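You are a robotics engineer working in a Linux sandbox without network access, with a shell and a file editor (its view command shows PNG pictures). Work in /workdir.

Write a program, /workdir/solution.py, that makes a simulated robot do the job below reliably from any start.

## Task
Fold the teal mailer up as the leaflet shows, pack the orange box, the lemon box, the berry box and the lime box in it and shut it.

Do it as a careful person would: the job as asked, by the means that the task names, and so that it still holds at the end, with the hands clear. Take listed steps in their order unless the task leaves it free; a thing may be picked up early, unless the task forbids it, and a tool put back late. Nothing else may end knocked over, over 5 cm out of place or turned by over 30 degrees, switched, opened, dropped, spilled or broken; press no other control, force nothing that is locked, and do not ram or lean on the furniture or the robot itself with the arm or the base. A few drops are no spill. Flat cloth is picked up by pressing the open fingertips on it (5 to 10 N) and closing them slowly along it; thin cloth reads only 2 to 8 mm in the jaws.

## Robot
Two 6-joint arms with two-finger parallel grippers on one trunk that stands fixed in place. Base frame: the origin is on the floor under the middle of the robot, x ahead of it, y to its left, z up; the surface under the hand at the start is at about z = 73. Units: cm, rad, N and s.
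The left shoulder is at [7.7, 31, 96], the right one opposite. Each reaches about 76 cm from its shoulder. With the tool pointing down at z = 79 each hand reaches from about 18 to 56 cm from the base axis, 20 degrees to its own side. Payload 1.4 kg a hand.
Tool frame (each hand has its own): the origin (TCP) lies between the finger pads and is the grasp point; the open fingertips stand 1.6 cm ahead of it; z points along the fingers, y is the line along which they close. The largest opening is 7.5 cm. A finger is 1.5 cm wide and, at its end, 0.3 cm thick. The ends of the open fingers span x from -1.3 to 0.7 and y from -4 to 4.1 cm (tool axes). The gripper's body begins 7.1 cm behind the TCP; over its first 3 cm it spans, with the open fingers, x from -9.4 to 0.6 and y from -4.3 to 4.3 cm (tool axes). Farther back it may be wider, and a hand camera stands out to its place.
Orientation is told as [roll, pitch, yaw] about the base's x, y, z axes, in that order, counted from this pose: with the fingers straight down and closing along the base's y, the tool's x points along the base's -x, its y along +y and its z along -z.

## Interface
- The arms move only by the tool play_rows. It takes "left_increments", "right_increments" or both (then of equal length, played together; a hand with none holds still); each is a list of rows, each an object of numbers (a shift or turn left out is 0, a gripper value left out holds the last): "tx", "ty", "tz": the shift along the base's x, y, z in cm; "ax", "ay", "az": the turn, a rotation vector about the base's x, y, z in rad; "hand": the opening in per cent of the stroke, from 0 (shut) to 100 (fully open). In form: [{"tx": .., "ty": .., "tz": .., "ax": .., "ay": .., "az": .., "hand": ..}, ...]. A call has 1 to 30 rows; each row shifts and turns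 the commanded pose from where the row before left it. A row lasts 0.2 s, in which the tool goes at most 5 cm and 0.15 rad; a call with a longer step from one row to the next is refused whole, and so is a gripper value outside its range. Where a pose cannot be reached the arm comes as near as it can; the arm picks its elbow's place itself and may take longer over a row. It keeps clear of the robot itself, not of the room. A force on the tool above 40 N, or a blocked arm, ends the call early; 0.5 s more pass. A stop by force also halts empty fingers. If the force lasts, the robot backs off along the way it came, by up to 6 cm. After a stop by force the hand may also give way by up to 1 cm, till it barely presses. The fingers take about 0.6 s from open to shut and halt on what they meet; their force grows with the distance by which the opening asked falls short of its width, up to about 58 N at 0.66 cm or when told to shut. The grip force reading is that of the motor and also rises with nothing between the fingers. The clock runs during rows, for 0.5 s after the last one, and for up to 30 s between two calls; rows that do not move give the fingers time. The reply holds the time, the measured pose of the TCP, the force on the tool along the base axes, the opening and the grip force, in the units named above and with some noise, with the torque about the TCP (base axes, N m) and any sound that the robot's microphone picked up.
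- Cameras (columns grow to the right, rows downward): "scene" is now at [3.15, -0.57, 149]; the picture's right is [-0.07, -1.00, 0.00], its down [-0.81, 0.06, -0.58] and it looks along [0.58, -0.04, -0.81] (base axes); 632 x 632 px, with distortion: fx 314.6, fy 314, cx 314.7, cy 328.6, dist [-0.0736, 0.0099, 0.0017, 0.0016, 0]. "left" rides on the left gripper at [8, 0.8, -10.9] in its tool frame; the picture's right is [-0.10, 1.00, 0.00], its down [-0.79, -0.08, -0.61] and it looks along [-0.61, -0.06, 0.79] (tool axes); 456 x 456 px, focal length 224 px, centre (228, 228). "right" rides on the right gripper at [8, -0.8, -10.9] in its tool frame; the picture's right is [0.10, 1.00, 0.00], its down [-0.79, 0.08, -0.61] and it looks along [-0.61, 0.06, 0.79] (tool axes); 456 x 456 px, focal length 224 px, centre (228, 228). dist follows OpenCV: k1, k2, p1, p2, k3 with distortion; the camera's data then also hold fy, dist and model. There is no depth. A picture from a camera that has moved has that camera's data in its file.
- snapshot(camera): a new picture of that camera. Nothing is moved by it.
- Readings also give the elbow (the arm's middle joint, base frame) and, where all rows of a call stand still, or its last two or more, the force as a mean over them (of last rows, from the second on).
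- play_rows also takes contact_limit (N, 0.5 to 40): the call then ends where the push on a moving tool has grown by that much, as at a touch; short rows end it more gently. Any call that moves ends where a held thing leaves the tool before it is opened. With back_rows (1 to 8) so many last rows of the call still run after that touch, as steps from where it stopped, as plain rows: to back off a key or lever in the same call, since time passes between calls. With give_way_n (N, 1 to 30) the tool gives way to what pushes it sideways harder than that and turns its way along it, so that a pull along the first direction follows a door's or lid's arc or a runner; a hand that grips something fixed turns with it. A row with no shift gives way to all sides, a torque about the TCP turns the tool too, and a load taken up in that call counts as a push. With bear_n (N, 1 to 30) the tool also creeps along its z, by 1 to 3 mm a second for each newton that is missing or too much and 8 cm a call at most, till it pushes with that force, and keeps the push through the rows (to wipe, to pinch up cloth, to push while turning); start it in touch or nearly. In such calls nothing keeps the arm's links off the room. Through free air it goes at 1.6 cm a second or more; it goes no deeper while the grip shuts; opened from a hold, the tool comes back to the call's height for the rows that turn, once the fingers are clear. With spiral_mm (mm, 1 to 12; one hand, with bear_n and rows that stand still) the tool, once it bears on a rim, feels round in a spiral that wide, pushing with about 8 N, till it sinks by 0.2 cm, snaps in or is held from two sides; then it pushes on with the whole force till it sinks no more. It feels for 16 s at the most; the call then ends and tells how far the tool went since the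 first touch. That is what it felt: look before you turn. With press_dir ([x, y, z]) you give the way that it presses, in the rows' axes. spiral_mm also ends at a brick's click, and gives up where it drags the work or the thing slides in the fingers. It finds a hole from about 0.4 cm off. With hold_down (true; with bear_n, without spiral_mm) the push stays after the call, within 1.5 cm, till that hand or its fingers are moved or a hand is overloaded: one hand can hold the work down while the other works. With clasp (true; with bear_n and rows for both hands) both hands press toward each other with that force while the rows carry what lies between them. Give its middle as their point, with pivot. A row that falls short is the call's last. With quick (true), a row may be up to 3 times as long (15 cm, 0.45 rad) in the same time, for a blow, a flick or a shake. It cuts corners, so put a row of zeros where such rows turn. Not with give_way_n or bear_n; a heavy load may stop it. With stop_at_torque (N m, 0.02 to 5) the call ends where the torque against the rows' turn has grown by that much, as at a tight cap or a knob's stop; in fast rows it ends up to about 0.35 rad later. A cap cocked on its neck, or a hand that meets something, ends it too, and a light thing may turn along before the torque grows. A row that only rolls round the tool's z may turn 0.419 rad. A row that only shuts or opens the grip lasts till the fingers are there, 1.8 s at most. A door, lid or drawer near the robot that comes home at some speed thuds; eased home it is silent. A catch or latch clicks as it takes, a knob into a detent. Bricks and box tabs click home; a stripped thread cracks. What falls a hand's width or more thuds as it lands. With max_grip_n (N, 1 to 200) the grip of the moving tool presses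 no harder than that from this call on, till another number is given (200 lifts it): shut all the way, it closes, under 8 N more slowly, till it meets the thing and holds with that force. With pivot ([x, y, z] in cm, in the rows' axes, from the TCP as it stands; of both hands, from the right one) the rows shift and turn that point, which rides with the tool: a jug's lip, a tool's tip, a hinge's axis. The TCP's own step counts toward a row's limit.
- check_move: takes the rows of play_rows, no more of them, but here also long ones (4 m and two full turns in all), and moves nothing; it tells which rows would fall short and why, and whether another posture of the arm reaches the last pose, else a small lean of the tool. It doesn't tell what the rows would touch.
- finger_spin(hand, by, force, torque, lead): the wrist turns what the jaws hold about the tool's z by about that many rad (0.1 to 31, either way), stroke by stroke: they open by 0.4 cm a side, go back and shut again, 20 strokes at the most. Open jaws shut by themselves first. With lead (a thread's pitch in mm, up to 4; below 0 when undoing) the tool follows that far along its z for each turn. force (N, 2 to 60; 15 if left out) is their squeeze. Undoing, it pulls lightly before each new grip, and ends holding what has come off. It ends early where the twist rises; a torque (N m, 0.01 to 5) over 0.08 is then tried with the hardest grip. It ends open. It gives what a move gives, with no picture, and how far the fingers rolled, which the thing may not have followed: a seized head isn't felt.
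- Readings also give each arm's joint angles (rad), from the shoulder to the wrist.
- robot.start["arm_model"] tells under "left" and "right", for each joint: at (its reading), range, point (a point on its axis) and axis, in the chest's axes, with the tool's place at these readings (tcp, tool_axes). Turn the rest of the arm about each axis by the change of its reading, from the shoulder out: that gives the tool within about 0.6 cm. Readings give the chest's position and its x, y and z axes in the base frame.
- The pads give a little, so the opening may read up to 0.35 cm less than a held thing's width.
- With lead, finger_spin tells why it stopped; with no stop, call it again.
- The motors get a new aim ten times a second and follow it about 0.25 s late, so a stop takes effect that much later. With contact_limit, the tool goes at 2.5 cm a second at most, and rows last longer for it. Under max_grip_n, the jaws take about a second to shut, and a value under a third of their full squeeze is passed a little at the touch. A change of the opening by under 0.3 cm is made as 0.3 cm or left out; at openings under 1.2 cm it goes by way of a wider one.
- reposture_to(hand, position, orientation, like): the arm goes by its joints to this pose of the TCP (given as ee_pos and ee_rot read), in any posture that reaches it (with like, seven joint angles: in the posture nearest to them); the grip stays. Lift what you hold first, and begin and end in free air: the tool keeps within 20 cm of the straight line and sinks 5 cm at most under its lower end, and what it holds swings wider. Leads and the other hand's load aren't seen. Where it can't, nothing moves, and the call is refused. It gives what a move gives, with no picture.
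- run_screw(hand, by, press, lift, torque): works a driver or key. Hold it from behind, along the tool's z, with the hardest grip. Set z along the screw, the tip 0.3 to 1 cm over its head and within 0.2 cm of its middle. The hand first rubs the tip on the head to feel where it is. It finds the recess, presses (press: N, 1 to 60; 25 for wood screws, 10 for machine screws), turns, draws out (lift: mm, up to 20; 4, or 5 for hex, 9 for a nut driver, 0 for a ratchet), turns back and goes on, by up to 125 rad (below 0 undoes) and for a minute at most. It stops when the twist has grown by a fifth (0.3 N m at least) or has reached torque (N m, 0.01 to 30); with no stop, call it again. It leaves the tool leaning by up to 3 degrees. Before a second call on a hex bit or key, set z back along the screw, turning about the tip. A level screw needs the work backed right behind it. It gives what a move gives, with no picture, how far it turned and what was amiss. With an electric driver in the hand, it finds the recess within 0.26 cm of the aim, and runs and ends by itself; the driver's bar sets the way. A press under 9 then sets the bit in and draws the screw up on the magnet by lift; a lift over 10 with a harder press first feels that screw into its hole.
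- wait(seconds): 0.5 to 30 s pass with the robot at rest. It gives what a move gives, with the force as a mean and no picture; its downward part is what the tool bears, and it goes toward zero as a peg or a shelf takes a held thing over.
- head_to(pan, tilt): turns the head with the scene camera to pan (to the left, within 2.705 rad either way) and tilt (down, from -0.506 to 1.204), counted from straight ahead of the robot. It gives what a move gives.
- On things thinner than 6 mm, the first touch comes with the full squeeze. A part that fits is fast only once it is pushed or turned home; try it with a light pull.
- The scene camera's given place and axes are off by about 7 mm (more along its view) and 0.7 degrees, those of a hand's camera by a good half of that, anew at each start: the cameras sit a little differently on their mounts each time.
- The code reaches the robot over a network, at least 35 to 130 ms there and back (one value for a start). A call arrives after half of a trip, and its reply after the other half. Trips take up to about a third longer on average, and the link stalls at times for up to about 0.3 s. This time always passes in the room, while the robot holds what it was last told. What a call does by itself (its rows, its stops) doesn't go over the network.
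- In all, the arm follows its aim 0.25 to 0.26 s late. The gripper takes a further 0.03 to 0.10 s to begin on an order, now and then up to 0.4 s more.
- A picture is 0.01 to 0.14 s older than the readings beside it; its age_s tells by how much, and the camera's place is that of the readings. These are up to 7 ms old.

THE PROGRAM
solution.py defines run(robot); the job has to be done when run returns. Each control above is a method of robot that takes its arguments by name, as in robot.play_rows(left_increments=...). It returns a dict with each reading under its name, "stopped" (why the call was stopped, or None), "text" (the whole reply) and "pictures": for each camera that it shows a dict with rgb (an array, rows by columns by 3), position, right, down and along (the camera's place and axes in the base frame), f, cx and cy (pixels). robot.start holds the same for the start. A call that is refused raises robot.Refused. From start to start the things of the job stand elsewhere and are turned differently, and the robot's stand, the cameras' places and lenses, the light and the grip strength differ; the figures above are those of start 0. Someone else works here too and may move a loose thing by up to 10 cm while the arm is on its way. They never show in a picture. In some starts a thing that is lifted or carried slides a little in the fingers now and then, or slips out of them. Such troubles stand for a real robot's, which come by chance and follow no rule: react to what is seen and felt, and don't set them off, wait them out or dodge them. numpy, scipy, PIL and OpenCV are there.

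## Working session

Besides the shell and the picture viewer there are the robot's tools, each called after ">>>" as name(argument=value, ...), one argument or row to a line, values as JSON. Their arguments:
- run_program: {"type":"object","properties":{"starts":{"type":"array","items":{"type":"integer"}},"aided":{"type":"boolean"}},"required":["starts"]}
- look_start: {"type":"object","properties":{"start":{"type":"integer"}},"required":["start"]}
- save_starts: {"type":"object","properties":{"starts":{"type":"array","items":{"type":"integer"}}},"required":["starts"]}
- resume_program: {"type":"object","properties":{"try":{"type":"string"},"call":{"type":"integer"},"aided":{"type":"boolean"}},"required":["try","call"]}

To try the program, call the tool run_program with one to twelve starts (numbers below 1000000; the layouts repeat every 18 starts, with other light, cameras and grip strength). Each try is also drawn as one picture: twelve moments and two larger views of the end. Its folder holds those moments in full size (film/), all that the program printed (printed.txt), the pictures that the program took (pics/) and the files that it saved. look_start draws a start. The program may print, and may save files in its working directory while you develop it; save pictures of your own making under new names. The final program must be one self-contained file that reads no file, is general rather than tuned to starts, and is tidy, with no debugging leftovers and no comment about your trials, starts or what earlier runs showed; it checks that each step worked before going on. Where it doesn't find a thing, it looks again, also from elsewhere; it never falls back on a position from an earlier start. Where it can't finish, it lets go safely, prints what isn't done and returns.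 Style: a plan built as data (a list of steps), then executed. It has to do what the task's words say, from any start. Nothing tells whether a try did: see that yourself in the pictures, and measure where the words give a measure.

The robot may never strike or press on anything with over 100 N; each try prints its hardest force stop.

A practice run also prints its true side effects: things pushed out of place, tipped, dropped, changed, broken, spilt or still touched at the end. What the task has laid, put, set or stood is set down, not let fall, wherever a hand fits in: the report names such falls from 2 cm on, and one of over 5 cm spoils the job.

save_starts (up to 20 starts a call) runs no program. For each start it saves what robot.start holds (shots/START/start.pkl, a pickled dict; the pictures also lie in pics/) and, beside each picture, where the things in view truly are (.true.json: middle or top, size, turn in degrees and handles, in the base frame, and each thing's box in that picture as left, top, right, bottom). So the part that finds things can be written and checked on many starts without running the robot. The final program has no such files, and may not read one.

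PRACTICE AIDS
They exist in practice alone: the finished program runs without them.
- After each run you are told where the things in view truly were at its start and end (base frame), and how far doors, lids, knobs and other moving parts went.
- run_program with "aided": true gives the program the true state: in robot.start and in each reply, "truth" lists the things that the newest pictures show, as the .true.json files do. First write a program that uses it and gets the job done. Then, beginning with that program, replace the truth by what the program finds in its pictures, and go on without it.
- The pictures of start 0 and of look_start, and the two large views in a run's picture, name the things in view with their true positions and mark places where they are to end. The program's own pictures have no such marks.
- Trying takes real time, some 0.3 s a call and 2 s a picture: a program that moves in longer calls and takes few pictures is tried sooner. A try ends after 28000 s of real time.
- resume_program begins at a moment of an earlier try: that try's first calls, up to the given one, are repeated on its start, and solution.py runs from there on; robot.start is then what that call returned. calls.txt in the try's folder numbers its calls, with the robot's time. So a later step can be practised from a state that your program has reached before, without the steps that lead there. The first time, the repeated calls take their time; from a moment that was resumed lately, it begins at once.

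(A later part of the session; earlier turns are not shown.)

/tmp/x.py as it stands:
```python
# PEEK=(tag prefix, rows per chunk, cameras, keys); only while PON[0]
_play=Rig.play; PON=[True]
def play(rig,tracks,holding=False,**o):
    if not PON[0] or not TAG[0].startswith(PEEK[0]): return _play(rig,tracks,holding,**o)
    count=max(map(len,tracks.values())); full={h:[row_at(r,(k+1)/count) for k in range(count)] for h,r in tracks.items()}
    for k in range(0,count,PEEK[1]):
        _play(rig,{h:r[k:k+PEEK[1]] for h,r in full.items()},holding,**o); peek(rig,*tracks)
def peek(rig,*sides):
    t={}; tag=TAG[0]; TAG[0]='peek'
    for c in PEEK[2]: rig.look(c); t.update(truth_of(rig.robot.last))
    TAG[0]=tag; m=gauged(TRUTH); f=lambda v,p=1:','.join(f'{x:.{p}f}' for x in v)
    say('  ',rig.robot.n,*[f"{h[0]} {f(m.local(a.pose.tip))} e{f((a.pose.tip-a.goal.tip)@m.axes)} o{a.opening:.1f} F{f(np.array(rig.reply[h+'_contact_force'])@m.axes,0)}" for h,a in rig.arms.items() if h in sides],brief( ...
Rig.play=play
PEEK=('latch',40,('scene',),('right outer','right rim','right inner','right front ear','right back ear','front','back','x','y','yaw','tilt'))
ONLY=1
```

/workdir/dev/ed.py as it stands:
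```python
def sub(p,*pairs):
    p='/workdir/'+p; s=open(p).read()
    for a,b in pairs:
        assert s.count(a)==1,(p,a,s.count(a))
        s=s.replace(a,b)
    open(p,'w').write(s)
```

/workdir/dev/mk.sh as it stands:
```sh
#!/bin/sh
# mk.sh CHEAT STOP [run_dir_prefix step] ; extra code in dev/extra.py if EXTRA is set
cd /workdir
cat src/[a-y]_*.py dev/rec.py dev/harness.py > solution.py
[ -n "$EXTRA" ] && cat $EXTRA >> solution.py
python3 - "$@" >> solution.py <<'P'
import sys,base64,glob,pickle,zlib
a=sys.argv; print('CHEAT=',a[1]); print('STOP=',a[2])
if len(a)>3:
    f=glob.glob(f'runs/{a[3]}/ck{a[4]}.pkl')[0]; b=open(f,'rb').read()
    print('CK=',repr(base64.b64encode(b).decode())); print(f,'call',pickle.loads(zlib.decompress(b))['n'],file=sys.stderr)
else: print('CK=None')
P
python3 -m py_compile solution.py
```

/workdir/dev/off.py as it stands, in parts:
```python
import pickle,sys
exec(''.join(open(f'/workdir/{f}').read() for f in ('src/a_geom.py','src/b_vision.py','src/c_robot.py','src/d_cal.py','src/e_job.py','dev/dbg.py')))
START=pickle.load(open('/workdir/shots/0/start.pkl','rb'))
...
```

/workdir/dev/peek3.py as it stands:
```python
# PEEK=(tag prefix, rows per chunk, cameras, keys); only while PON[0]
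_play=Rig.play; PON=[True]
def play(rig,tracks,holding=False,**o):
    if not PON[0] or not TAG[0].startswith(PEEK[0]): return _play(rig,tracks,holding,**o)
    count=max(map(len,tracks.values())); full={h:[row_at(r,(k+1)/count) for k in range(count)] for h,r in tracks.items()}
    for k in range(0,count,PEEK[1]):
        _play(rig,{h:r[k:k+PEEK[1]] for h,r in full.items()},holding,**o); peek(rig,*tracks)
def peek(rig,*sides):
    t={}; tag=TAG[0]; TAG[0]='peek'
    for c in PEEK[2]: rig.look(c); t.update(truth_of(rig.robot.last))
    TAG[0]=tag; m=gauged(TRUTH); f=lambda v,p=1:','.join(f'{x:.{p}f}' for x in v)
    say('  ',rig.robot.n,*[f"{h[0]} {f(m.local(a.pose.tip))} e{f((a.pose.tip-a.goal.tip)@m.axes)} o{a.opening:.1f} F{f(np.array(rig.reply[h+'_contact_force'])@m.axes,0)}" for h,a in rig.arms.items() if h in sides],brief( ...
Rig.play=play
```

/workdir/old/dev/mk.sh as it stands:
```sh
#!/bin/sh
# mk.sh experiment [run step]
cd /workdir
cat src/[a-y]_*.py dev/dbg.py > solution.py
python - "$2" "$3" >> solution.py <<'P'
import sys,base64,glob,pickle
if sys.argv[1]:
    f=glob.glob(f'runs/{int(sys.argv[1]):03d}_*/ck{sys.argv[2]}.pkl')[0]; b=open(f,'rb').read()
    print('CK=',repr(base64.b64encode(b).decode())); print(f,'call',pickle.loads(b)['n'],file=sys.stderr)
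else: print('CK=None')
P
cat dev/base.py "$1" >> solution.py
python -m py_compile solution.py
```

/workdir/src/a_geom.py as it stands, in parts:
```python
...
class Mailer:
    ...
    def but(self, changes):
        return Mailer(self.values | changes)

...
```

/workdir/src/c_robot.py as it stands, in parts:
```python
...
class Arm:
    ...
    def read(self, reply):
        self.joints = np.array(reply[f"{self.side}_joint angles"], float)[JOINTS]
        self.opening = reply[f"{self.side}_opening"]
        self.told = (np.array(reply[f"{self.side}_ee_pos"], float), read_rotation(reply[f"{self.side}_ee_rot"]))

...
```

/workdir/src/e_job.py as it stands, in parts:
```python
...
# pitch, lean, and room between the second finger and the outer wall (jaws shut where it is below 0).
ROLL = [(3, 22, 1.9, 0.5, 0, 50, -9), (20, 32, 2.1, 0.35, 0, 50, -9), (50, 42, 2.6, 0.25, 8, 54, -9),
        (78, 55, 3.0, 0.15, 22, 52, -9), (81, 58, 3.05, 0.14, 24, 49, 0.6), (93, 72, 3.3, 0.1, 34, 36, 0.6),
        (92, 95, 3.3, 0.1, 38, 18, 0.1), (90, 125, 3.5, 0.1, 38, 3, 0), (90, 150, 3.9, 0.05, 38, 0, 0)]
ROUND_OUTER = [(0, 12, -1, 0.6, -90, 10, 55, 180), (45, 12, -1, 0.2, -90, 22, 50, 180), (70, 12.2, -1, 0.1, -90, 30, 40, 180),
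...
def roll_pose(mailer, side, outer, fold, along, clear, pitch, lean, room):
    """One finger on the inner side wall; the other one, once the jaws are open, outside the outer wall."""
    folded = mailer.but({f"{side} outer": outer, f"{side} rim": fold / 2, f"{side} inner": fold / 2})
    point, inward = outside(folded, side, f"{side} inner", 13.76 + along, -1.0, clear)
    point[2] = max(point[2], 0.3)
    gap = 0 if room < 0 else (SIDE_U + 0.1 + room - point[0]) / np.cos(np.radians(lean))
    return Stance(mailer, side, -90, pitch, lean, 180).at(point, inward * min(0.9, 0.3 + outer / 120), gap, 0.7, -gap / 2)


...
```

>>> resume_program(
  try="129_start24",
  call=460,
  aided=true,
)

```text
start 24: the program ran to its end; ended at 1049 s after 113 calls; force stops 0; side effects: none; picture: runs/130_start24/film.png
truly, at the start (base frame, cm): teal mailer middle [33.7, -12.1, 73.1], turned -125.0 degrees; orange box middle [38.4, 22.9, 73.9], turned 16.0 degrees; teal mailer inside top [34.0, -12.3, 73.2], turned -125.0 degrees; lemon box middle [35.7, -34.9, 73.9], turned 110.0 degrees; berry box middle [59.0, 20.3, 73.9], turned 101.0 degrees; lime box middle [51.1, -29.2, 74.1], turned 41.0 degrees; teal mailer right back ear middle [33.8, -24.6, 73.1], turned to 0.0 degrees (shut 90.0, open 0.0); teal mailer right outer wall middle [27.5, -21.0, 73.1], turned to 0.0 degrees (shut 90.0, open 0.0); teal mailer back wall middle [39.7, -16.4, 73.1], turned to -0.0 degrees (shut 90.0, open 0.0); teal mailer right wall top middle [25.9, -23.2, 73.1], turned to -0.0 degrees (shut 90.0, open 0.0); teal mailer right lid wing middle [40.5, -28.2, 73.1], turned to 0.0 degrees (shut 90.0, open 0.0); teal mailer right inner wall middle [24.4, -25.4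, 73.1], turned to -0.0 degrees (shut 90.0, open 0.0); teal mailer lid middle [45.7, -20.5, 73.1], turned to -0.0 degrees (shut 90.0, open 0.0); teal mailer right front ear middle [21.9, -16.3, 73.1], turned to 0.0 degrees (shut 90.0, open 0.0); teal mailer left front ear middle [33.6, 0.3, 73.1], turned to -0.0 degrees (shut 90.0, open 0.0); teal mailer front wall middle [27.6, -7.9, 73.1], turned to 0.0 degrees (shut 90.0, open 0.0)
truly, at the end (base frame, cm): teal mailer middle [41.3, -1.0, 73.1], turned -90.0 degrees; orange box middle [37.9, 27.3, 73.9], turned 0.0 degrees; teal mailer inside top [41.7, -1.0, 73.2], turned -90.0 degrees; lemon box middle [35.7, -34.9, 73.9], turned 110.0 degrees; berry box middle [53.7, 22.1, 73.9], turned -180.0 degrees; lime box middle [46.3, -36.0, 73.9], turned 0.0 degrees; cracked liner middle [39.5, -49.0, 81.7], turned 90.0 degrees; flask cup middle [37.5, -65.0, 89.6], turned -90.0 degrees; mill crank middle [39.0, 50.3, 76.1], turned -90.0 degrees; domed thumb nut middle [45.0, 47.0, 75.0], turned 90.0 degrees; ring burr middle [33.5, 58.5, 74.3], turned -120.0 degrees; flask casing middle [37.5, -65.0, 80.5], turned -90.0 degrees; parts board middle [45.0, 50.0, 74.1], turned -90.0 degrees; setting wheel middle [45.0, 53.3, 74.4], turned 90.0 degrees; cone burr middle [51.0, 47.0, 75.1], turned 90.0 degrees; teal mailer right wall top middle [41.3, -12.3, 77.3], turned to 31.4 degrees (shut 90.0, open 0.0)
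truly, parts that move: teal mailer right back ear turns from 90 (shut) to 0 (open) degrees: 0 at the start, -7.5 to 144.4 on the way, 85.3 at the end; teal mailer right outer wall turns from 90 (shut) to 0 (open) degrees: 0 at the start, -0.7 to 90.5 on the way, 52 at the end; teal mailer back wall turns from 90 (shut) to 0 (open) degrees: -0 at the start, -0.3 to 144.2 on the way, 83.9 at the end; teal mailer right wall top turns from 90 (shut) to 0 (open) degrees: -0 at the start, -2.3 to 56.2 on the way, 31.4 at the end; teal mailer right lid wing turns from 90 (shut) to 0 (open) degrees: 0 at the start, -19.9 to 38 on the way, 0.7 at the end; teal mailer right inner wall turns from 90 (shut) to 0 (open) degrees: -0 at the start, -0 to 137.3 on the way, 79.7 at the end; teal mailer lid turns from 90 (shut) to 0 (open) degrees: -0 at the start, -1.9 to 7.3 on the way, 0.1 at the end; teal mailer right front ear turns from 90 (shut) to 0 (open) degrees: 0 at the start, -18.6 to 149.4 on the way, 88.3 at the end
FAILED 13 could not roll the right side over and latch it
c 573 cpu 6 {}
```

```bash
cd /workdir && cut -c1-200 runs/130_start24/log.txt
```

```text
== 13 c461
[c461 t938] latch_side right
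   463 l -5.5,-3.8,9.5 e-0.2,0.2,-0.3 o0.0 F-2,-1,1 front=87 back=85 x=41.3 y=-0.7 yaw=-90
   465 l -3.5,0.7,1.4 e-0.0,0.2,-0.1 o0.0 F-1,-1,2 rfe=88 rbe=85 front=87 back=85 x=41.3 y=-0.7 yaw=-90
   467 l -3.6,0.4,1.2 e-0.1,-0.1,-0.2 o0.0 F1,2,-1 rfe=88 front=87 back=85 x=41.3 y=-0.7 yaw=-90
   469 l -3.5,0.4,1.3 e-0.1,-0.1,-0.2 o0.0 F-0,-0,-1 rfe=88 front=87 back=85 x=41.3 y=-0.7 yaw=-90
   471 l -3.3,0.8,1.6 e0.2,0.4,0.2 o0.0 F0,0,-0 rfe=88 rbe=85 front=87 back=85 x=41.3 y=-0.7 yaw=-90
   473 l -3.8,0.1,0.0 e-0.3,-0.4,-0.4 o0.0 F-2,-1,17 rfe=88 front=87 back=85 x=41.3 y=-0.7 yaw=-90
   475 r 21.5,-0.9,5.9 e0.1,0.2,-0.1 o3.3 F-1,-1,0 ri=17 front=87 back=85 x=41.3 y=-0.7 yaw=-90
   477 r 20.6,-1.1,0.8 e0.2,-0.0,-0.2 o0.0 F0,0,1 ri=17 front=87 back=85 x=41.3 y=-0.7 yaw=-90
   479 r 20.3,-1.3,0.8 e-0.1,-0.2,-0.2 o0.0 F1,2,-2 ri=17 front=87 back=85 x=41.3 y=-0.8 yaw=-90
   481 r 20.3,-1.0,1.0 e-0.0,0.0,0.0 o0.0 F-0,-1,-1 ri=17 front=87 back=85 x=41.3 y=-0.8 yaw=-90
   483 r 17.0,-0.9,0.2 e0.2,0.2,-0.1 o0.0 F2,2,-0 rr=2 ri=20 rfe=88 front=87 back=85 x=41.3 y=-0.8 yaw=-90
   485 r 14.8,-1.0,3.7 e-0.0,0.1,0.1 o0.0 F1,2,-3 ro=20 rr=7 ri=26 rfe=88 rbe=85 front=87 back=85 x=41.3 y=-0.8 yaw=-90
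   487 r 11.7,-0.5,7.1 e0.0,0.2,0.1 o0.0 F1,2,-2 ro=54 rr=6 ri=25 rfe=88 front=87 back=85 x=41.3 y=-0.8 yaw=-90
   489 r 7.3,-0.5,8.1 e0.0,-0.0,0.2 o0.0 F1,2,-1 ro=86 rr=6 ri=25 rfe=89 front=87 back=84 x=41.3 y=-0.8 yaw=-90
   491 r 7.7,-0.6,6.6 e-0.1,-0.0,0.2 o3.5 F0,3,2 ro=90 rr=7 ri=27 rfe=90 rbe=90 front=87 back=84 x=41.3 y=-0.8 yaw=-90
   493 r 7.0,-0.5,5.3 e0.2,0.1,0.3 o5.5 F1,1,-0 ro=90 rr=22 ri=47 rfe=90 rbe=90 front=87 back=84 x=41.3 y=-0.8 yaw=-90
   495 r 6.5,-0.4,5.0 e0.1,0.2,0.2 o4.3 F1,-1,0 ro=90 rr=25 ri=67 rfe=90 rbe=90 front=87 back=84 x=41.3 y=-0.8 yaw=-90
   497 r 6.5,-0.3,3.9 e-0.0,0.3,0.3 o3.4 F1,-1,1 ro=89 rr=25 ri=96 rfe=89 rbe=89 front=87 back=84 x=41.3 y=-0.8 yaw=-90
   499 r 7.0,-0.2,2.6 e0.1,0.4,0.4 o2.4 F-0,0,1 ro=89 rr=21 ri=126 rfe=89 rbe=89 front=87 back=84 x=41.3 y=-0.8 yaw=-90
   501 r 7.1,0.4,0.4 e-0.1,-0.3,-0.2 o2.4 F-0,-1,3 ro=90 rr=20 ri=136 rfe=90 rbe=90 front=87 back=84 x=41.3 y=-0.8 yaw=-90
   503 r 7.1,0.5,1.1 e-0.0,-0.2,-0.3 o2.5 F-1,1,-2 ro=90 rr=18 ri=137 rfe=90 rbe=90 front=87 back=84 x=41.3 y=-0.8 yaw=-90
   505 r 7.0,0.5,1.4 e-0.2,-0.2,0.1 o2.5 F-1,3,-2 ro=90 rr=18 ri=137 rfe=90 rbe=90 front=87 back=84 x=41.3 y=-0.8 yaw=-90
   507 r 7.2,0.7,1.5 e0.0,-0.0,0.1 o2.5 F1,-3,-1 ro=90 rr=18 ri=136 rfe=90 rbe=90 front=87 back=84 x=41.3 y=-0.8 yaw=-90
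   509 r 8.0,0.7,1.4 e0.1,0.0,0.1 o0.6 F-2,1,-3 ro=90 rr=53 ri=126 rfe=90 rbe=90 front=87 back=84 x=41.3 y=-0.8 yaw=-90
   511 r 8.0,0.8,1.5 e0.1,0.1,0.1 o0.6 F-2,1,-0 ro=90 rr=54 ri=125 rfe=90 rbe=90 front=87 back=84 x=41.3 y=-0.8 yaw=-90
   513 r 8.1,-0.1,0.6 e0.2,-0.8,-0.8 o0.6 F-3,1,13 ro=90 rr=56 ri=124 rfe=90 rbe=90 front=87 back=84 x=41.3 y=-0.8 yaw=-90
   515 r 7.0,1.1,1.3 e-0.2,0.4,0.5 o2.4 F-0,-1,1 ro=89 rr=42 ri=116 rfe=89 rbe=89 front=87 back=84 x=41.3 y=-0.8 yaw=-90
   517 r 7.0,1.2,1.8 e-0.1,0.5,0.5 o2.4 F0,2,-2 ro=89 rr=40 ri=115 rfe=89 rbe=89 front=87 back=84 x=41.3 y=-0.8 yaw=-90
   519 r 7.0,1.1,1.6 e-0.1,0.4,0.2 o2.4 F-1,1,0 ro=89 rr=40 ri=116 rfe=89 rbe=89 front=87 back=84 x=41.3 y=-0.8 yaw=-90
   521 r 7.2,0.6,1.3 e0.0,-0.1,-0.1 o2.4 F0,-0,0 ro=89 rr=41 ri=118 rfe=89 rbe=89 front=87 back=84 x=41.3 y=-0.8 yaw=-90
   523 r 7.1,0.6,1.3 e-0.1,-0.1,-0.0 o2.4 F0,-1,1 ro=89 rr=40 ri=117 rfe=89 rbe=89 front=87 back=84 x=41.3 y=-0.8 yaw=-90
   525 r 8.0,0.7,1.4 e0.1,-0.0,0.1 o0.6 F-2,2,0 ro=90 rr=54 ri=126 rfe=90 rbe=90 front=87 back=84 x=41.3 y=-0.8 yaw=-90
   527 r 8.0,0.7,1.4 e0.1,-0.0,0.1 o0.6 F-1,3,0 ro=90 rr=54 ri=125 rfe=90 rbe=90 front=87 back=84 x=41.3 y=-0.8 yaw=-90
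   529 r 8.1,-0.6,-0.1 e0.2,-1.3,-1.5 o0.6 F-3,5,10 ro=90 rr=56 ri=123 rfe=90 rbe=90 front=87 back=84 x=41.3 y=-0.8 yaw=-90
   531 r 7.3,0.5,0.7 e0.0,-0.2,-0.2 o2.4 F2,-2,0 ro=89 rr=43 ri=119 rfe=89 rbe=89 front=87 back=84 x=41.3 y=-0.8 yaw=-90
   533 r 7.0,0.5,1.3 e-0.1,-0.2,-0.0 o2.4 F-0,1,-2 ro=89 rr=40 ri=116 rfe=89 rbe=89 front=87 back=84 x=41.3 y=-0.8 yaw=-90
   535 r 7.1,0.5,1.3 e-0.0,-0.2,-0.1 o2.4 F0,-1,-0 ro=89 rr=40 ri=117 rfe=89 rbe=89 front=87 back=84 x=41.3 y=-0.8 yaw=-90
   537 r 7.1,0.7,1.4 e0.1,0.0,0.0 o2.4 F0,-1,0 ro=89 rr=40 ri=116 rfe=89 rbe=89 front=87 back=84 x=41.3 y=-0.9 yaw=-90
   539 r 8.0,0.9,1.5 e0.2,0.2,0.1 o0.6 F-2,2,-3 ro=90 rr=53 ri=127 rfe=90 rbe=90 front=86 back=84 x=41.3 y=-0.9 yaw=-90
   541 r 8.0,0.8,1.4 e0.2,0.1,0.1 o0.6 F-2,2,-2 ro=90 rr=54 ri=125 rfe=90 rbe=90 front=86 back=84 x=41.3 y=-0.9 yaw=-90
   543 r 8.0,-0.2,0.2 e0.3,-0.9,-1.1 o0.6 F-3,3,14 ro=90 rr=56 ri=124 rfe=90 rbe=90 front=86 back=84 x=41.3 y=-0.9 yaw=-90
   545 r 7.1,0.9,0.9 e-0.1,0.2,0.0 o2.4 F2,-1,1 ro=89 rr=44 ri=115 rfe=89 rbe=89 front=86 back=84 x=41.3 y=-0.9 yaw=-90
   547 r 7.1,0.9,1.2 e0.0,0.2,-0.2 o2.4 F-1,2,-2 ro=89 rr=42 ri=116 rfe=89 rbe=89 front=86 back=84 x=41.3 y=-0.9 yaw=-90
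   549 r 7.0,0.7,1.4 e-0.0,-0.0,0.1 o2.4 F-2,3,-1 ro=89 rr=41 ri=116 rfe=89 rbe=89 front=86 back=84 x=41.3 y=-0.9 yaw=-90
   551 r 8.0,0.7,1.5 e0.2,0.0,0.2 o0.6 F-1,1,-0 ro=90 rr=53 ri=127 rfe=90 rbe=90 front=86 back=84 x=41.3 y=-0.9 yaw=-90
   553 r 8.0,0.7,1.5 e0.2,0.0,0.2 o0.6 F-1,1,0 ro=90 rr=54 ri=125 rfe=90 rbe=90 front=86 back=84 x=41.3 y=-0.9 yaw=-90
     STOP 554 stopped in row 7 (right hand): the arm was blocked; the comm ([40.35, -8.16, 75.69], [0.6, 0.4, 0.7], 0.61)
   556 l -3.8,0.1,0.0 e-0.1,-0.3,-0.4 o0.0 F-2,-1,13 ro=90 rr=56 ri=124 rfe=90 rbe=90 front=86 back=84 x=41.3 y=-0.9 yaw=-90
   558 r 7.1,0.5,0.7 e-0.1,-0.2,-0.2 o2.4 F1,-1,1 ro=89 rr=43 ri=115 rfe=89 rbe=89 front=86 back=84 x=41.3 y=-0.9 yaw=-90
   560 r 7.8,-3.9,8.7 e0.0,-0.3,-0.1 o2.4 F-2,2,-1 ro=52 rr=31 ri=80 rfe=88 front=86 back=84 x=41.3 y=-0.9 yaw=-90
   562 l -5.5,-4.1,9.5 e0.1,-0.1,0.2 o0.0 F-0,2,-2 ro=52 rr=31 ri=80 rfe=88 rbe=85 front=86 x=41.3 y=-1.0 yaw=-90
   564 l -19.2,-2.4,16.5 e0.0,0.1,0.2 o7.5 F0,-1,-1 ro=52 rr=31 ri=80 rfe=88 rbe=85 front=86 back=84 x=41.3 y=-1.0 yaw=-90
   567 r 19.9,-2.6,16.3 e-0.0,0.0,0.0 o7.5 F0,0,-1 ro=52 rr=31 ri=80 rfe=88 x=41.3 y=-1.0 yaw=-90
     -> front=92 back=85 tuck=3 lfe=84 lbe=93 rfe=89 rbe=84 ro=52 rr=57 ri=57 x=41.3 y=-0.5 yaw=-90 ERR lbe+9 rr+25 ri-23
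FAILED 13 could not roll the right side over and latch it
   573 l -41.7,-13.8,26.5 e0.0,0.2,0.5 o7.5 F0,0,-3 r 40.1,-14.4,26.2 e-0.2,0.0,0.2 o7.5 F-2,-0,-2 x=41.3 y=-1.0 yaw=-90
```

```bash
cd /workdir && cat dev/peek3.py > /tmp/x.py && cat >> /tmp/x.py <<'E'
PEEK=('latch',40,('scene',),('right outer','right rim','right inner','right front ear','right back ear','front','back'))
ONLY=1
E
EXTRA=/tmp/x.py sh dev/mk.sh 0 14 129_start26 c472; grep -h -B3 "latch_side" runs/12[79]_start{4,12,19,20,23,25}/log.txt 2>/dev/null | grep -A3 "o7" | cut -c1-220 | head -40; cat runs/127_start{4,12,20,23}/log.txt runs/129_start{19,25}/log.txt | grep -E "lift_edge (left|right) inner|o7.*(ri|li|rr|lr)|latch_side|click" | sed -E 's/.*(a[0-9-]+) +o7[.0-9]+ z[-.0-9]+ (a[0-9]+).*/   \1 \2/' | tr '\n' ' ' | cut -c1-3000
```

```text
  o7.49 z-0.48 a0  o6.50 z-0.52 a0  o6.46 z-0.58 a7  o6.14 z-0.53 a13  o5.76 z-0.56 a22  o7.49 z0.48 a10     -> back=83 tuck=0 lfe=91 rr=7 ri=7 ERR lr-4 rr+6
[c333 t637] right_walls
     -> front=83 back=84 lid=0 tuck=4 lfe=93 lbe=82 lr=-6 li=-2 ERR lr-5 rr+6
[c363 t686] latch_side right
--
  o7.49 z-0.30 a0  o6.94 z-0.31 a0  o6.88 z-0.49 a8  o6.56 z-0.32 a15  o5.06 z-0.36 a23  o7.49 z0.03 a12     -> front=93 lfe=85 lbe=84 lr=2 li=2 rfe=90 ro=90 y=0.9 ERR lfe-5 li-10
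[c420 t782] latch_side left
--
     STOP 405 stopped in row 11 (right hand): the arm was blocked; the com ([37.67, -21.74, 89.2], [-1.2, 0.3, -1.6], 7.45)
--
  o7.45 z-0.27 a0  o6.56 z-0.31 a0  o6.49 z-0.55 a9  o6.43 z-0.40 a14  o5.17 z-0.54 a22  o7.51 z0.02 a15     -> lr=8 li=8 rfe=90 rbe=90 ro=90 rr=90 ri=90 rw=1 y=-1.8 ERR lfe-5 lr+8 li-7
[c468 t885] latch_side left
--
  o7.45 z-0.43 a-0  o6.53 z-0.48 a-0  o6.49 z-0.58 a8  o6.15 z-0.52 a14  o5.24 z-0.61 a21  o7.48 z0.29 a11     -> tuck=4 lo=4 rfe=81 rbe=86 rr=6 ri=6 y=2.8 ERR lfe-6 rfe-7 rr+7 ri-6
[c482 t951] right_walls
     -> front=93 back=85 tuck=-1 lfe=84 lbe=84 lr=-4 li=-3 lw=2 rbe=84 ERR rfe-6 rr+7 ri-6
[c509 t998] latch_side right
--
  o7.48 z-0.34 a3  o6.49 z-0.34 a3  o6.43 z-0.70 a13  o6.12 z-0.53 a19  o4.96 z-0.54 a28  o7.51 z-0.03 a12     -> front=93 lr=4 li=4 y=1.9 ERR lfe-6 li-8
[c601 t1154] latch_side left
--
  o7.48 z-0.38 a7  o6.53 z-0.39 a7  o6.46 z-0.68 a17  o6.17 z-0.46 a26  o5.74 z-0.56 a32  o7.50 z0.09 a15     -> tuck=2 rr=8 ri=8 rw=-2 ERR rr+7 ri-7
[c366 t698] right_walls
     -> front=89 back=86 rfe=84 ERR lfe+5 lbe+5 rfe-4 rr+7 ri-7
[c396 t748] latch_side right
--
  o7.47 z-0.28 a0  o6.99 z-0.31 a1  o6.88 z-0.63 a10  o6.55 z-0.31 a17  o5.77 z-0.21 a11  o7.47 z0.07 a11     -> front=73 rr=6 ri=6 ERR lfe+5 rr+4 ri-5
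[c327 t634] right_walls
     -> front=86 back=86 tuck=-0 lbe=87 ERR rr+4 ri-5
[c357 t683] latch_side right
--
  o7.44 z-0.35 a2  o6.62 z-0.43 a2  o6.55 z-0.64 a11  o6.18 z-0.38 a18  o5.18 z-0.53 a23  o7.47 z0.15 a12     -> tuck=1 lbe=91 lr=5 li=6 ERR lbe+7 lr+6 li-6
[c428 t804] latch_side left
--
  o7.50 z-0.25 a0  o6.72 z-0.28 a-0  o6.64 z-0.60 a9  o6.30 z-0.37 a15  o5.38 z-0.49 a26  o7.48 z0.25 a11     -> rr=6 ri=5 rw=-1 ERR rr+5 ri-6
[c357 t742] right_walls
     -> front=87 back=89 tuck=2 ERR rr+5 ri-6
[c387 t796] latch_side right
--
  o7.50 z-0.21 a0  o6.58 z-0.21 a0  o6.55 z-0.40 a7  o6.27 z-0.18 a14  o5.60 z-0.17 a21  o7.50 z0.03 a9     -> front=92 lr=6 li=6 lw=2 rfe=90 rbe=90 ro=90 rr=90 ri=90 ERR lbe+8 lr+5
   a1 a1    a14 a14    a44 a23 [c315 t606] lift_edge right inner    a22 a10 [c363 t686] latch_side right      heard 391 click [c402 t751] lift_edge left inner    a23 a12 [c420 t782] latch_side left      heard 444 click    a0 a0 [c371 t720] lift_edge right inner    a22 a9 [c414 t792] latch_side right      heard 442 click [c450 t854] lift_edge left inner    a22 a15 [c468 t885] latch_side left      heard 496 click [c330 t638] lift_edge right inner    a27 a7 [c348 t668] lift_edge right inner    a32 a15 [c396 t748] latch_side right [c509 t917] latch_side right [c612 t1080] latch_side right [c699 t1233] latch_side right    a5 a5 [c295 t582] lift_edge right inner    a0 a0 [c310 t605] lift_edge right inner    a11 a11 [c357 t683] latch_side right      heard 383 click [c391 t744] lift_edge left inner [c410 t774] lift_edge left inner    a23 a12 [c428 t804] latch_side left      heard 454 click    a0 a0    a7 a7    a44 a16 [c446 t892] lift_edge right inner   o7.45 z-0.43 a0  o6.83 z-0.46 a-0  o6.80 z-0.56 a7  o6.46 z-0.47 a13     left-tool 457 stopped in row 4 (right hand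): [c464 t920] lift_edge right inner    a21 a11 [c509 t998] latch_side right      heard 537 click [c548 t1064] lift_edge left inner   o7.45 z-0.34 a0  o6.77 z-0.34 a0  o4.93 z-0.55 a-0  o3.91 z-0.84 a-0  o7.51 z0.16 a-0     -> lfe=84 lbe=88 lr=-4 li=-4 rfe=90 rbe=90 rr=90 ri=90 ERR lr-6 [c564 t1092] lift_edge left inner [c583 t1122] lift_edge left inner    a28 a12 [c601 t1154] latch_side left      heard 629 click    a3 a3   o7.45 z-0.26 a0  o6.52 z-0.32 a0  o6.47 z-0.44 a14  o5.85 z-0.36 a29     STOP 144 stopped in row 5 (right hand): the force on the tool passed  ([49.58, -12.86, 75.84], [0.4, 0.8, 4.7], 5.38)    a44 a22 [c339 t708] lift_edge right inner    a26 a11 [c387 t796] latch_side right      heard 412 click [c423 t862] lift_edge left inner    a21 a9 [c439 t893] latch_side left      heard 467 click runs/129_start26/ckc472.pkl call 472
```

>>> resume_program(
  try="129_start26",
  call=472,
  aided=true,
)

```text
start 26: the program ran to its end; ended at 996 s after 70 calls; force stops 0; side effects: none; picture: runs/131_start26/film.png
truly, at the start (base frame, cm): teal mailer middle [36.9, 8.8, 73.1], turned -57.0 degrees; orange box middle [42.0, 25.7, 74.1], turned -125.0 degrees; teal mailer inside top [37.2, 9.0, 73.2], turned -57.0 degrees; lemon box middle [47.0, -19.9, 73.9], turned -121.0 degrees; berry box middle [53.1, 21.5, 74.1], turned -150.0 degrees; lime box middle [59.1, -20.2, 73.9], turned 76.0 degrees; flask cup middle [42.5, -60.0, 89.6], turned -90.0 degrees; cracked liner middle [44.5, -44.0, 81.7], turned 90.0 degrees; teal mailer left wall top middle [29.6, 20.2, 73.1], turned to 0.0 degrees (shut 90.0, open 0.0); teal mailer left outer wall middle [31.1, 17.9, 73.1], turned to 0.0 degrees (shut 90.0, open 0.0); teal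 mailer left inner wall middle [28.2, 22.5, 73.1], turned to 0.0 degrees (shut 90.0, open 0.0); teal mailer left back ear middle [37.5, 21.3, 73.1], turned to 0.1 degrees (shut 90.0, open 0.0); flask casing middle [42.5, -60.0, 80.5], turned -90.0 degrees; teal mailer left front ear middle [25.3, 13.5, 73.1], turned to -0.0 degrees (shut 90.0, open 0.0); teal mailer left lid wing middle [44.4, 24.6, 73.1], turned to -0.0 degrees (shut 90.0, open 0.0); teal mailer back wall middle [43.1, 12.8, 73.1], turned to -0.0 degrees (shut 90.0, open 0.0)
truly, at the end (base frame, cm): teal mailer middle [41.0, 3.3, 73.1], turned -91.0 degrees; orange box middle [37.1, 30.7, 73.9], turned -180.0 degrees; teal mailer inside top [41.4, 3.3, 73.2], turned -91.0 degrees; lemon box middle [37.4, -27.0, 73.9], turned -180.0 degrees; berry box middle [36.9, 37.3, 73.9], turned -180.0 degrees; lime box middle [38.0, -33.7, 73.9], turned 0.0 degrees; cracked liner middle [44.5, -44.0, 81.7], turned 90.0 degrees; flask cup middle [42.5, -60.0, 89.6], turned -90.0 degrees; flask casing middle [42.5, -60.0, 80.5], turned -90.0 degrees; mill crank middle [44.0, 55.3, 76.1], turned -90.0 degrees; domed thumb nut middle [50.0, 52.0, 75.0], turned 90.0 degrees; ring burr middle [38.5, 63.5, 74.3], turned -120.0 degrees; teal mailer left inner wall middle [41.3, 19.5, 73.1], turned to 0.3 degrees (shut 90.0, open 0.0); parts board middle [50.0, 55.0, 74.1], turned -90.0 degrees; teal mailer left lid wing middle [46.5, 12.4, 83.0], turned to 0.3 degrees (shut 90.0, open 0.0); teal mailer left wall top middle [41.3, 16.8, 73.1], turned to -0.4 degrees (shut 90.0, open 0.0)
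truly, parts that move: teal mailer left wall top turns from 90 (shut) to 0 (open) degrees: 0 at the start, -0.6 to 0.4 on the way, -0.4 at the end; teal mailer left outer wall turns from 90 (shut) to 0 (open) degrees: 0 at the start, -1.5 to 0.4 on the way, 0.1 at the end; teal mailer left inner wall turns from 90 (shut) to 0 (open) degrees: 0 at the start, 0 to 0.9 on the way, 0.3 at the end; teal mailer left back ear turns from 90 (shut) to 0 (open) degrees: 0.1 at the start, -10.3 to 140.5 on the way, 82.3 at the end; teal mailer left front ear turns from 90 (shut) to 0 (open) degrees: -0 at the start, -14 to 152.3 on the way, 89.6 at the end; teal mailer left lid wing turns from 90 (shut) to 0 (open) degrees: -0 at the start, -0 to 0.4 on the way, 0.3 at the end; teal mailer back wall turns from 90 (shut) to 0 (open) degrees: -0 at the start, -0.2 to 145.5 on the way, 87.9 at the end; teal mailer front wall turns from 90 (shut) to 0 (open) degrees: -0 at the start, -0 to 144.4 on the way, 87.9 at the end
DONE 14
c 542 cpu 6 {}
```

```bash
cd /workdir && cut -c1-200 runs/131_start26/log.txt | sed -n 9,40p
```

```text
   487 r 21.4,-0.9,5.8 e0.0,0.2,-0.2 o3.1 F-1,-3,1 ri=12 front=86 back=86
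   489 r 20.5,-1.3,0.7 e0.1,-0.2,-0.3 o0.0 F0,-0,2 ri=12 front=86 back=86
   491 r 20.5,-1.0,1.0 e0.1,0.1,0.0 o0.0 F-0,-2,-0 ri=12 front=86 back=86
   493 r 20.5,-1.0,1.0 e0.0,0.1,-0.0 o0.0 F1,3,-0 ri=12 front=86 back=86
   495 r 17.1,-1.2,0.1 e0.2,-0.1,-0.2 o0.0 F2,2,-3 rr=2 ri=18 rfe=88 front=86 back=86
   497 r 14.9,-1.2,3.3 e0.1,-0.2,-0.2 o0.0 F1,3,-2 ro=18 rr=8 ri=25 rfe=88 rbe=84 front=86 back=86
   499 r 11.8,-0.8,7.1 e0.0,-0.2,0.1 o0.0 F1,2,-2 ro=52 rr=7 ri=24 rfe=88 front=86 back=86
   501 r 7.4,-0.8,7.8 e0.1,-0.2,-0.0 o0.0 F2,2,-2 ro=87 rr=6 ri=23 rfe=89 front=86 back=85
   503 r 7.9,-0.8,6.4 e-0.0,-0.2,-0.0 o3.5 F1,0,2 ro=90 rr=7 ri=25 rfe=90 rbe=90 front=86 back=85
   505 r 7.1,-0.7,5.0 e0.2,-0.1,-0.0 o5.5 F-0,1,1 ro=90 rr=32 ri=40 rfe=90 rbe=90 front=86 back=85
   507 r 6.5,-0.6,4.9 e-0.0,0.0,0.1 o4.3 F2,-1,3 ro=90 rr=49 ri=42 rfe=90 rbe=90 front=86 back=85
   509 r 6.6,-0.6,3.6 e0.0,0.0,-0.0 o3.4 F2,-1,0 ro=87 rr=82 ri=43 rfe=89 rbe=89 front=86 back=85
   511 r 6.9,-0.5,2.3 e-0.1,0.1,0.1 o2.5 F2,-2,0 ro=89 rr=98 ri=50 rfe=89 rbe=89 front=86 back=85
   513 r 7.0,0.3,0.2 e-0.2,-0.4,-0.3 o2.5 F1,-2,4 ro=90 rr=101 ri=57 rfe=90 rbe=90 front=86 back=86
   515 r 7.1,0.5,0.8 e-0.1,-0.2,-0.4 o2.5 F-1,0,-3 ro=90 rr=101 ri=56 rfe=89 rbe=89 front=86 back=86
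   517 r 7.2,0.6,1.3 e-0.1,-0.1,0.1 o2.5 F-3,1,-1 ro=89 rr=100 ri=54 rfe=89 rbe=89 front=86 back=86
   519 r 7.0,0.7,1.3 e-0.1,-0.0,0.1 o2.5 F-2,-1,1 ro=89 rr=100 ri=54 rfe=89 rbe=89 front=86 back=86
   521 r 7.0,0.6,1.3 e-0.1,-0.0,0.1 o2.5 F1,-1,2 ro=89 rr=100 ri=54 rfe=89 rbe=89 front=86 back=86
   523 r 7.9,0.8,1.5 e0.0,0.1,0.3 o0.6 F-0,0,-1 ro=90 rr=73 ri=107 rfe=89 rbe=89 front=86 back=86
   525 r 7.9,0.7,1.5 e0.1,0.0,0.2 o0.6 F-2,0,-0 ro=90 rr=73 ri=107 rfe=89 rbe=89 front=86 back=86
     heard 526 click
   527 r 8.0,-0.5,-0.2 e0.1,-1.1,-1.4 o0.6 F-2,3,13 ro=90 rr=96 ri=85 rfe=89 rbe=89 front=87 back=87
   529 r 7.4,0.9,1.0 e0.1,0.3,0.2 o2.4 F3,-0,0 ro=89 rr=94 ri=85 rfe=89 rbe=89 front=88 back=88
   531 r 8.1,-3.4,9.0 e0.2,0.2,0.2 o2.4 F-1,2,-1 ro=89 rr=94 ri=85 rfe=89 front=88 back=88
   533 l -5.4,-4.2,9.4 e0.0,-0.1,0.1 o0.0 F0,2,-0 ro=89 rr=94 ri=85 rfe=89 rbe=89 front=88
   535 l -18.3,-3.0,16.4 e0.1,0.2,0.1 o7.5 F1,0,-2 ro=89 rr=94 ri=85 rfe=89 rbe=89 front=88 back=88
   537 r 20.7,-2.2,16.5 e-0.0,0.2,0.2 o7.5 F-1,0,-1 ro=89 rr=94 rfe=89
     -> front=94 back=89 lid=-2 lfe=88 lbe=79 lo=4 li=-4 rfe=89 rbe=88 ro=85 rr=87 ri=87 x=41.4 y=3.1 yaw=-91 ERR li-4 ro-5 rr-7
   542 l -37.6,-15.2,26.0 e0.0,0.1,0.0 o7.5 F1,1,0 r 44.5,-13.4,26.1 e0.1,0.2,0.1 o7.5 F-1,1,-1 
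```

```bash
cd /workdir && cat > /tmp/e.py <<'E'
exec(open('/workdir/dev/ed.py').read())
sub('src/e_job.py',('''ROLL = [(3, 22, 1.9, 0.5, 0, 50, -9), (20, 32, 2.1, 0.35, 0, 50, -9), (50, 42, 2.6, 0.25, 8, 54, -9),
        (78, 55, 3.0, 0.15, 22, 52, -9), (81, 58, 3.05, 0.14, 24, 49, 0.6), (93, 72, 3.3, 0.1, 34, 36, 0.6),
        (92, 95, 3.3, 0.1, 38, 18, 0.1), (90, 125, 3.5, 0.1, 38, 3, 0), (90, 150, 3.9, 0.05, 38, 0, 0)]''',
'''# The finger bears close to the rim at first; farther out, only the inner wall's crease would give.
ROLL = [(3, 22, 1.9, 0.5, 0, 50, -9), (20, 30, 1.7, 0.35, 0, 50, -9), (50, 32, 1.4, 0.3, 8, 54, -9),
        (88, 34, 1.1, 0.2, 22, 52, -9), (91, 65, 1.3, 0.1, 30, 42, -9), (91, 66, 1.3, 0.1, 30, 42, 0.6),
        (91, 105, 1.7, 0.1, 38, 18, 0.3), (90, 125, 3.0, 0.1, 38, 3, 0), (90, 150, 3.9, 0.05, 38, 0, 0)]'''),
('''    folded = mailer.but({f"{side} outer": outer, f"{side} rim": fold / 2, f"{side} inner": fold / 2})
''','''    rim = np.clip(fold - 30, 3, 98)
    folded = mailer.but({f"{side} outer": outer, f"{side} rim": rim, f"{side} inner": fold - rim})
'''),
('''inward * min(0.9, 0.3 + outer / 120), gap''','''inward * min(3 / along, 0.3 + outer / 120 + rim / 20), gap'''))
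E
python3 /tmp/e.py; cat dev/peek3.py > /tmp/x.py && cat >> /tmp/x.py <<'E'
PEEK=('latch',40,('scene',),('right outer','right rim','right inner','left outer','left rim','left inner','x','y'))
ONLY=1
E
EXTRA=/tmp/x.py sh dev/mk.sh 0 14 129_start24 c460
```

```text
runs/129_start24/ckc460.pkl call 460
```

>>> resume_program(
  try="129_start24",
  call=460,
  aided=true,
)

```text
start 24: the program ran to its end; ended at 1059 s after 122 calls; force stops 0; side effects: none; picture: runs/132_start24/film.png
truly, at the start (base frame, cm): teal mailer middle [33.7, -12.1, 73.1], turned -125.0 degrees; orange box middle [38.4, 22.9, 73.9], turned 16.0 degrees; teal mailer inside top [34.0, -12.3, 73.2], turned -125.0 degrees; lemon box middle [35.7, -34.9, 73.9], turned 110.0 degrees; berry box middle [59.0, 20.3, 73.9], turned 101.0 degrees; lime box middle [51.1, -29.2, 74.1], turned 41.0 degrees; teal mailer right back ear middle [33.8, -24.6, 73.1], turned to 0.0 degrees (shut 90.0, open 0.0); teal mailer right outer wall middle [27.5, -21.0, 73.1], turned to 0.0 degrees (shut 90.0, open 0.0); teal mailer back wall middle [39.7, -16.4, 73.1], turned to -0.0 degrees (shut 90.0, open 0.0); teal mailer right wall top middle [25.9, -23.2, 73.1], turned to -0.0 degrees (shut 90.0, open 0.0); teal mailer right lid wing middle [40.5, -28.2, 73.1], turned to 0.0 degrees (shut 90.0, open 0.0); teal mailer right inner wall middle [24.4, -25.4, 73.1], turned to -0.0 degrees (shut 90.0, open 0.0); teal mailer lid middle [45.7, -20.5, 73.1], turned to -0.0 degrees (shut 90.0, open 0.0); teal mailer right front ear middle [21.9, -16.3, 73.1], turned to 0.0 degrees (shut 90.0, open 0.0); teal mailer left front ear middle [33.6, 0.3, 73.1], turned to -0.0 degrees (shut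 90.0, open 0.0); teal mailer front wall middle [27.6, -7.9, 73.1], turned to 0.0 degrees (shut 90.0, open 0.0)
truly, at the end (base frame, cm): teal mailer middle [41.9, -2.8, 73.1], turned -84.0 degrees; orange box middle [37.9, 27.3, 73.9], turned 0.0 degrees; teal mailer inside top [42.2, -2.7, 73.2], turned -84.0 degrees; lemon box middle [35.7, -34.9, 73.9], turned 110.0 degrees; berry box middle [53.7, 22.1, 73.9], turned -180.0 degrees; lime box middle [46.3, -36.0, 73.9], turned 0.0 degrees; cracked liner middle [39.5, -49.0, 81.7], turned 90.0 degrees; flask cup middle [37.5, -65.0, 89.6], turned -90.0 degrees; mill crank middle [39.0, 50.3, 76.1], turned -90.0 degrees; domed thumb nut middle [45.0, 47.0, 75.0], turned 90.0 degrees; ring burr middle [33.5, 58.5, 74.3], turned -120.0 degrees; flask casing middle [37.5, -65.0, 80.5], turned -90.0 degrees; parts board middle [45.0, 50.0, 74.1], turned -90.0 degrees; setting wheel middle [45.0, 53.3, 74.4], turned 90.0 degrees; cone burr middle [51.0, 47.0, 75.1], turned 90.0 degrees; teal mailer right wall top middle [43.0, -14.1, 77.2], turned to 51.2 degrees (shut 90.0, open 0.0)
truly, parts that move: teal mailer right back ear turns from 90 (shut) to 0 (open) degrees: 0 at the start, 0 to 126 on the way, 85.3 at the end; teal mailer right outer wall turns from 90 (shut) to 0 (open) degrees: 0 at the start, 0 to 90.7 on the way, 50.7 at the end; teal mailer back wall turns from 90 (shut) to 0 (open) degrees: -0 at the start, -0 to 91.8 on the way, 84.9 at the end; teal mailer right wall top turns from 90 (shut) to 0 (open) degrees: -0 at the start, -0 to 85.9 on the way, 51.2 at the end; teal mailer right lid wing turns from 90 (shut) to 0 (open) degrees: 0 at the start, 0 to 0.7 on the way, 0.7 at the end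; teal mailer right inner wall turns from 90 (shut) to 0 (open) degrees: -0 at the start, -0 to 95 on the way, 51 at the end; teal mailer lid turns from 90 (shut) to 0 (open) degrees: -0 at the start, -3 to 0.2 on the way, -0.4 at the end; teal mailer right front ear turns from 90 (shut) to 0 (open) degrees: 0 at the start, 0 to 90.2 on the way, 87.2 at the end
FAILED 13 could not roll the right side over and latch it
c 582 cpu 8 {}
```

```bash
cd /workdir && cut -c1-200 runs/132_start24/log.txt | grep -A22 " r 17"
```

```text
   483 r 17.0,-1.1,0.3 e0.1,0.0,-0.0 o0.0 F2,2,-2 rr=3 ri=20 x=41.3 y=-0.8
   485 r 14.7,-1.0,3.3 e0.1,0.0,0.3 o0.0 F2,3,-1 ro=16 rr=10 ri=30 x=41.3 y=-0.8
   487 r 12.1,-0.7,6.0 e-0.0,-0.1,0.3 o0.0 F2,1,0 ro=49 rr=8 ri=26 x=41.3 y=-0.8
   489 r 7.9,-0.7,7.1 e-0.1,-0.2,0.4 o0.0 F1,2,-2 ro=87 rr=5 ri=22 x=41.3 y=-0.8
   491 r 6.9,-0.8,6.6 e0.1,-0.2,0.3 o0.0 F0,4,1 ro=90 rr=16 ri=35 x=41.3 y=-0.8
   493 r 6.4,-0.7,6.9 e-1.4,-0.1,1.6 o3.0 F-0,-2,6 ro=88 rr=35 ri=40 x=41.3 y=-0.8
   495 r 6.6,-0.5,5.8 e-0.7,0.1,1.1 o2.7 F1,-3,5 ro=74 rr=76 ri=33 x=41.3 y=-0.8
   497 r 5.5,-0.5,5.3 e-1.2,0.1,1.6 o2.9 F1,-6,9 ro=84 rr=77 ri=32 x=41.3 y=-0.8
   499 r 4.3,1.1,4.8 e-2.7,1.8,2.8 o2.5 F-1,-2,7 ro=89 rr=73 ri=37 x=41.4 y=-0.8
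   501 r 3.7,2.9,4.3 e-3.5,2.3,3.7 o2.5 F-1,-6,13 ro=91 rr=57 ri=59 x=41.4 y=-0.8
   503 r 4.3,3.1,4.6 e-2.8,2.5,3.0 o2.5 F-2,0,2 ro=83 rr=60 ri=60 x=41.4 y=-0.8
   505 r 4.7,2.9,4.1 e-2.5,2.3,2.5 o2.5 F-2,1,6 ro=84 rr=41 ri=89 x=41.4 y=-0.8
   507 r 5.3,2.3,2.7 e-1.8,1.7,1.1 o2.5 F-6,2,4 ro=88 rr=64 ri=95 x=41.4 y=-0.8
   509 r 5.3,2.3,2.7 e-1.8,1.7,1.1 o2.5 F-5,2,2 ro=88 rr=64 ri=94 x=41.4 y=-0.8
   511 r 6.4,1.6,2.1 e-1.4,1.0,0.5 o0.0 F-5,2,1 ro=88 rr=68 ri=90 x=41.4 y=-0.9
   513 r 6.3,1.6,2.1 e-1.4,1.0,0.5 o0.0 F-5,2,2 ro=88 rr=68 ri=90 x=41.4 y=-0.9
     STOP 514 stopped in row 7 (right hand): the arm was blocked (hand on  ([41.18, -5.94, 76.54], [0.3, 0.6, 0.6], 0.0)
   516 l -4.3,-0.1,-0.1 e-0.1,-0.4,-0.5 o0.0 F-1,-2,17 ro=88 rr=78 ri=74 x=41.4 y=-1.4
   518 r 4.8,1.2,1.8 e-1.7,0.5,0.7 o2.4 F-0,-2,3 ro=88 rr=74 ri=84 x=41.4 y=-1.6
   520 r 4.9,1.2,2.0 e-1.4,0.5,0.4 o2.4 F-2,1,-1 ro=88 rr=74 ri=85 x=41.4 y=-1.6
   522 r 5.2,1.0,2.0 e-1.2,0.3,0.4 o2.4 F-6,2,0 ro=88 rr=74 ri=86 x=41.4 y=-1.6
   524 r 5.2,1.0,2.0 e-1.2,0.3,0.4 o2.4 F-4,-2,3 ro=88 rr=74 ri=85 x=41.4 y=-1.6
   526 r 5.2,1.0,1.9 e-1.1,0.3,0.3 o2.4 F-3,-0,3 ro=88 rr=74 ri=85 x=41.4 y=-1.6
```

```bash
cd /workdir && cat > /tmp/e.py <<'E'
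exec(open('/workdir/dev/ed.py').read())
sub('src/e_job.py',('''        (88, 34, 1.1, 0.2, 22, 52, -9), (91, 65, 1.3, 0.1, 30, 42, -9), (91, 66, 1.3, 0.1, 30, 42, 0.6),
        (91, 105, 1.7, 0.1, 38, 18, 0.3),''','''        (86, 32, 1.2, 0.2, 22, 48, -9), (87, 33, 1.2, 0.2, 24, 46, 1.3), (91, 65, 1.3, 0.1, 32, 38, 0.9),
        (91, 105, 1.7, 0.1, 38, 18, 0.3),'''))
E
python3 /tmp/e.py; EXTRA=/tmp/x.py sh dev/mk.sh 0 14 129_start24 c460
```

```text
runs/129_start24/ckc460.pkl call 460
```

>>> resume_program(
  try="129_start24",
  call=460,
  aided=true,
)

```text
start 24: the program ran to its end; ended at 1009 s after 62 calls; force stops 0; side effects: none; picture: runs/133_start24/film.png
truly, at the start (base frame, cm): teal mailer middle [33.7, -12.1, 73.1], turned -125.0 degrees; orange box middle [38.4, 22.9, 73.9], turned 16.0 degrees; teal mailer inside top [34.0, -12.3, 73.2], turned -125.0 degrees; lemon box middle [35.7, -34.9, 73.9], turned 110.0 degrees; berry box middle [59.0, 20.3, 73.9], turned 101.0 degrees; lime box middle [51.1, -29.2, 74.1], turned 41.0 degrees; teal mailer right back ear middle [33.8, -24.6, 73.1], turned to 0.0 degrees (shut 90.0, open 0.0); teal mailer right outer wall middle [27.5, -21.0, 73.1], turned to 0.0 degrees (shut 90.0, open 0.0); teal mailer back wall middle [39.7, -16.4, 73.1], turned to -0.0 degrees (shut 90.0, open 0.0); teal mailer right wall top middle [25.9, -23.2, 73.1], turned to -0.0 degrees (shut 90.0, open 0.0); teal mailer right lid wing middle [40.5, -28.2, 73.1], turned to 0.0 degrees (shut 90.0, open 0.0); teal mailer right inner wall middle [24.4, -25.4, 73.1], turned to -0.0 degrees (shut 90.0, open 0.0); teal mailer lid middle [45.7, -20.5, 73.1], turned to -0.0 degrees (shut 90.0, open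 0.0); teal mailer right front ear middle [21.9, -16.3, 73.1], turned to 0.0 degrees (shut 90.0, open 0.0); teal mailer left front ear middle [33.6, 0.3, 73.1], turned to -0.0 degrees (shut 90.0, open 0.0); teal mailer front wall middle [27.6, -7.9, 73.1], turned to 0.0 degrees (shut 90.0, open 0.0)
truly, at the end (base frame, cm): teal mailer middle [41.5, -0.9, 73.1], turned -90.0 degrees; orange box middle [37.9, 27.3, 73.9], turned 0.0 degrees; teal mailer inside top [41.9, -0.9, 73.2], turned -90.0 degrees; lemon box middle [35.7, -34.9, 73.9], turned 110.0 degrees; berry box middle [53.7, 22.1, 73.9], turned -180.0 degrees; lime box middle [46.3, -36.0, 73.9], turned 0.0 degrees; cracked liner middle [39.5, -49.0, 81.7], turned 90.0 degrees; flask cup middle [37.5, -65.0, 89.6], turned -90.0 degrees; mill crank middle [39.0, 50.3, 76.1], turned -90.0 degrees; domed thumb nut middle [45.0, 47.0, 75.0], turned 90.0 degrees; ring burr middle [33.5, 58.5, 74.3], turned -120.0 degrees; flask casing middle [37.5, -65.0, 80.5], turned -90.0 degrees; parts board middle [45.0, 50.0, 74.1], turned -90.0 degrees; setting wheel middle [45.0, 53.3, 74.4], turned 90.0 degrees; cone burr middle [51.0, 47.0, 75.1], turned 90.0 degrees; teal mailer left inner wall middle [41.6, 15.3, 73.1], turned to 0.3 degrees (shut 90.0, open 0.0)
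truly, parts that move: teal mailer right back ear turns from 90 (shut) to 0 (open) degrees: 0 at the start, 0 to 90.1 on the way, 89.4 at the end; teal mailer right outer wall turns from 90 (shut) to 0 (open) degrees: 0 at the start, 0 to 90.5 on the way, 89.4 at the end; teal mailer back wall turns from 90 (shut) to 0 (open) degrees: -0 at the start, -0 to 87.8 on the way, 87.8 at the end; teal mailer right wall top turns from 90 (shut) to 0 (open) degrees: -0 at the start, -0 to 101 on the way, 89.1 at the end; teal mailer right lid wing turns from 90 (shut) to 0 (open) degrees: 0 at the start, 0 to 0.7 on the way, 0.7 at the end; teal mailer right inner wall turns from 90 (shut) to 0 (open) degrees: -0 at the start, -0 to 106.1 on the way, 90.1 at the end; teal mailer lid turns from 90 (shut) to 0 (open) degrees: -0 at the start, -0 to 0.2 on the way, 0.2 at the end; teal mailer right front ear turns from 90 (shut) to 0 (open) degrees: 0 at the start, 0 to 90.1 on the way, 89.4 at the end
DONE 14
c 522 cpu 7 {}
```

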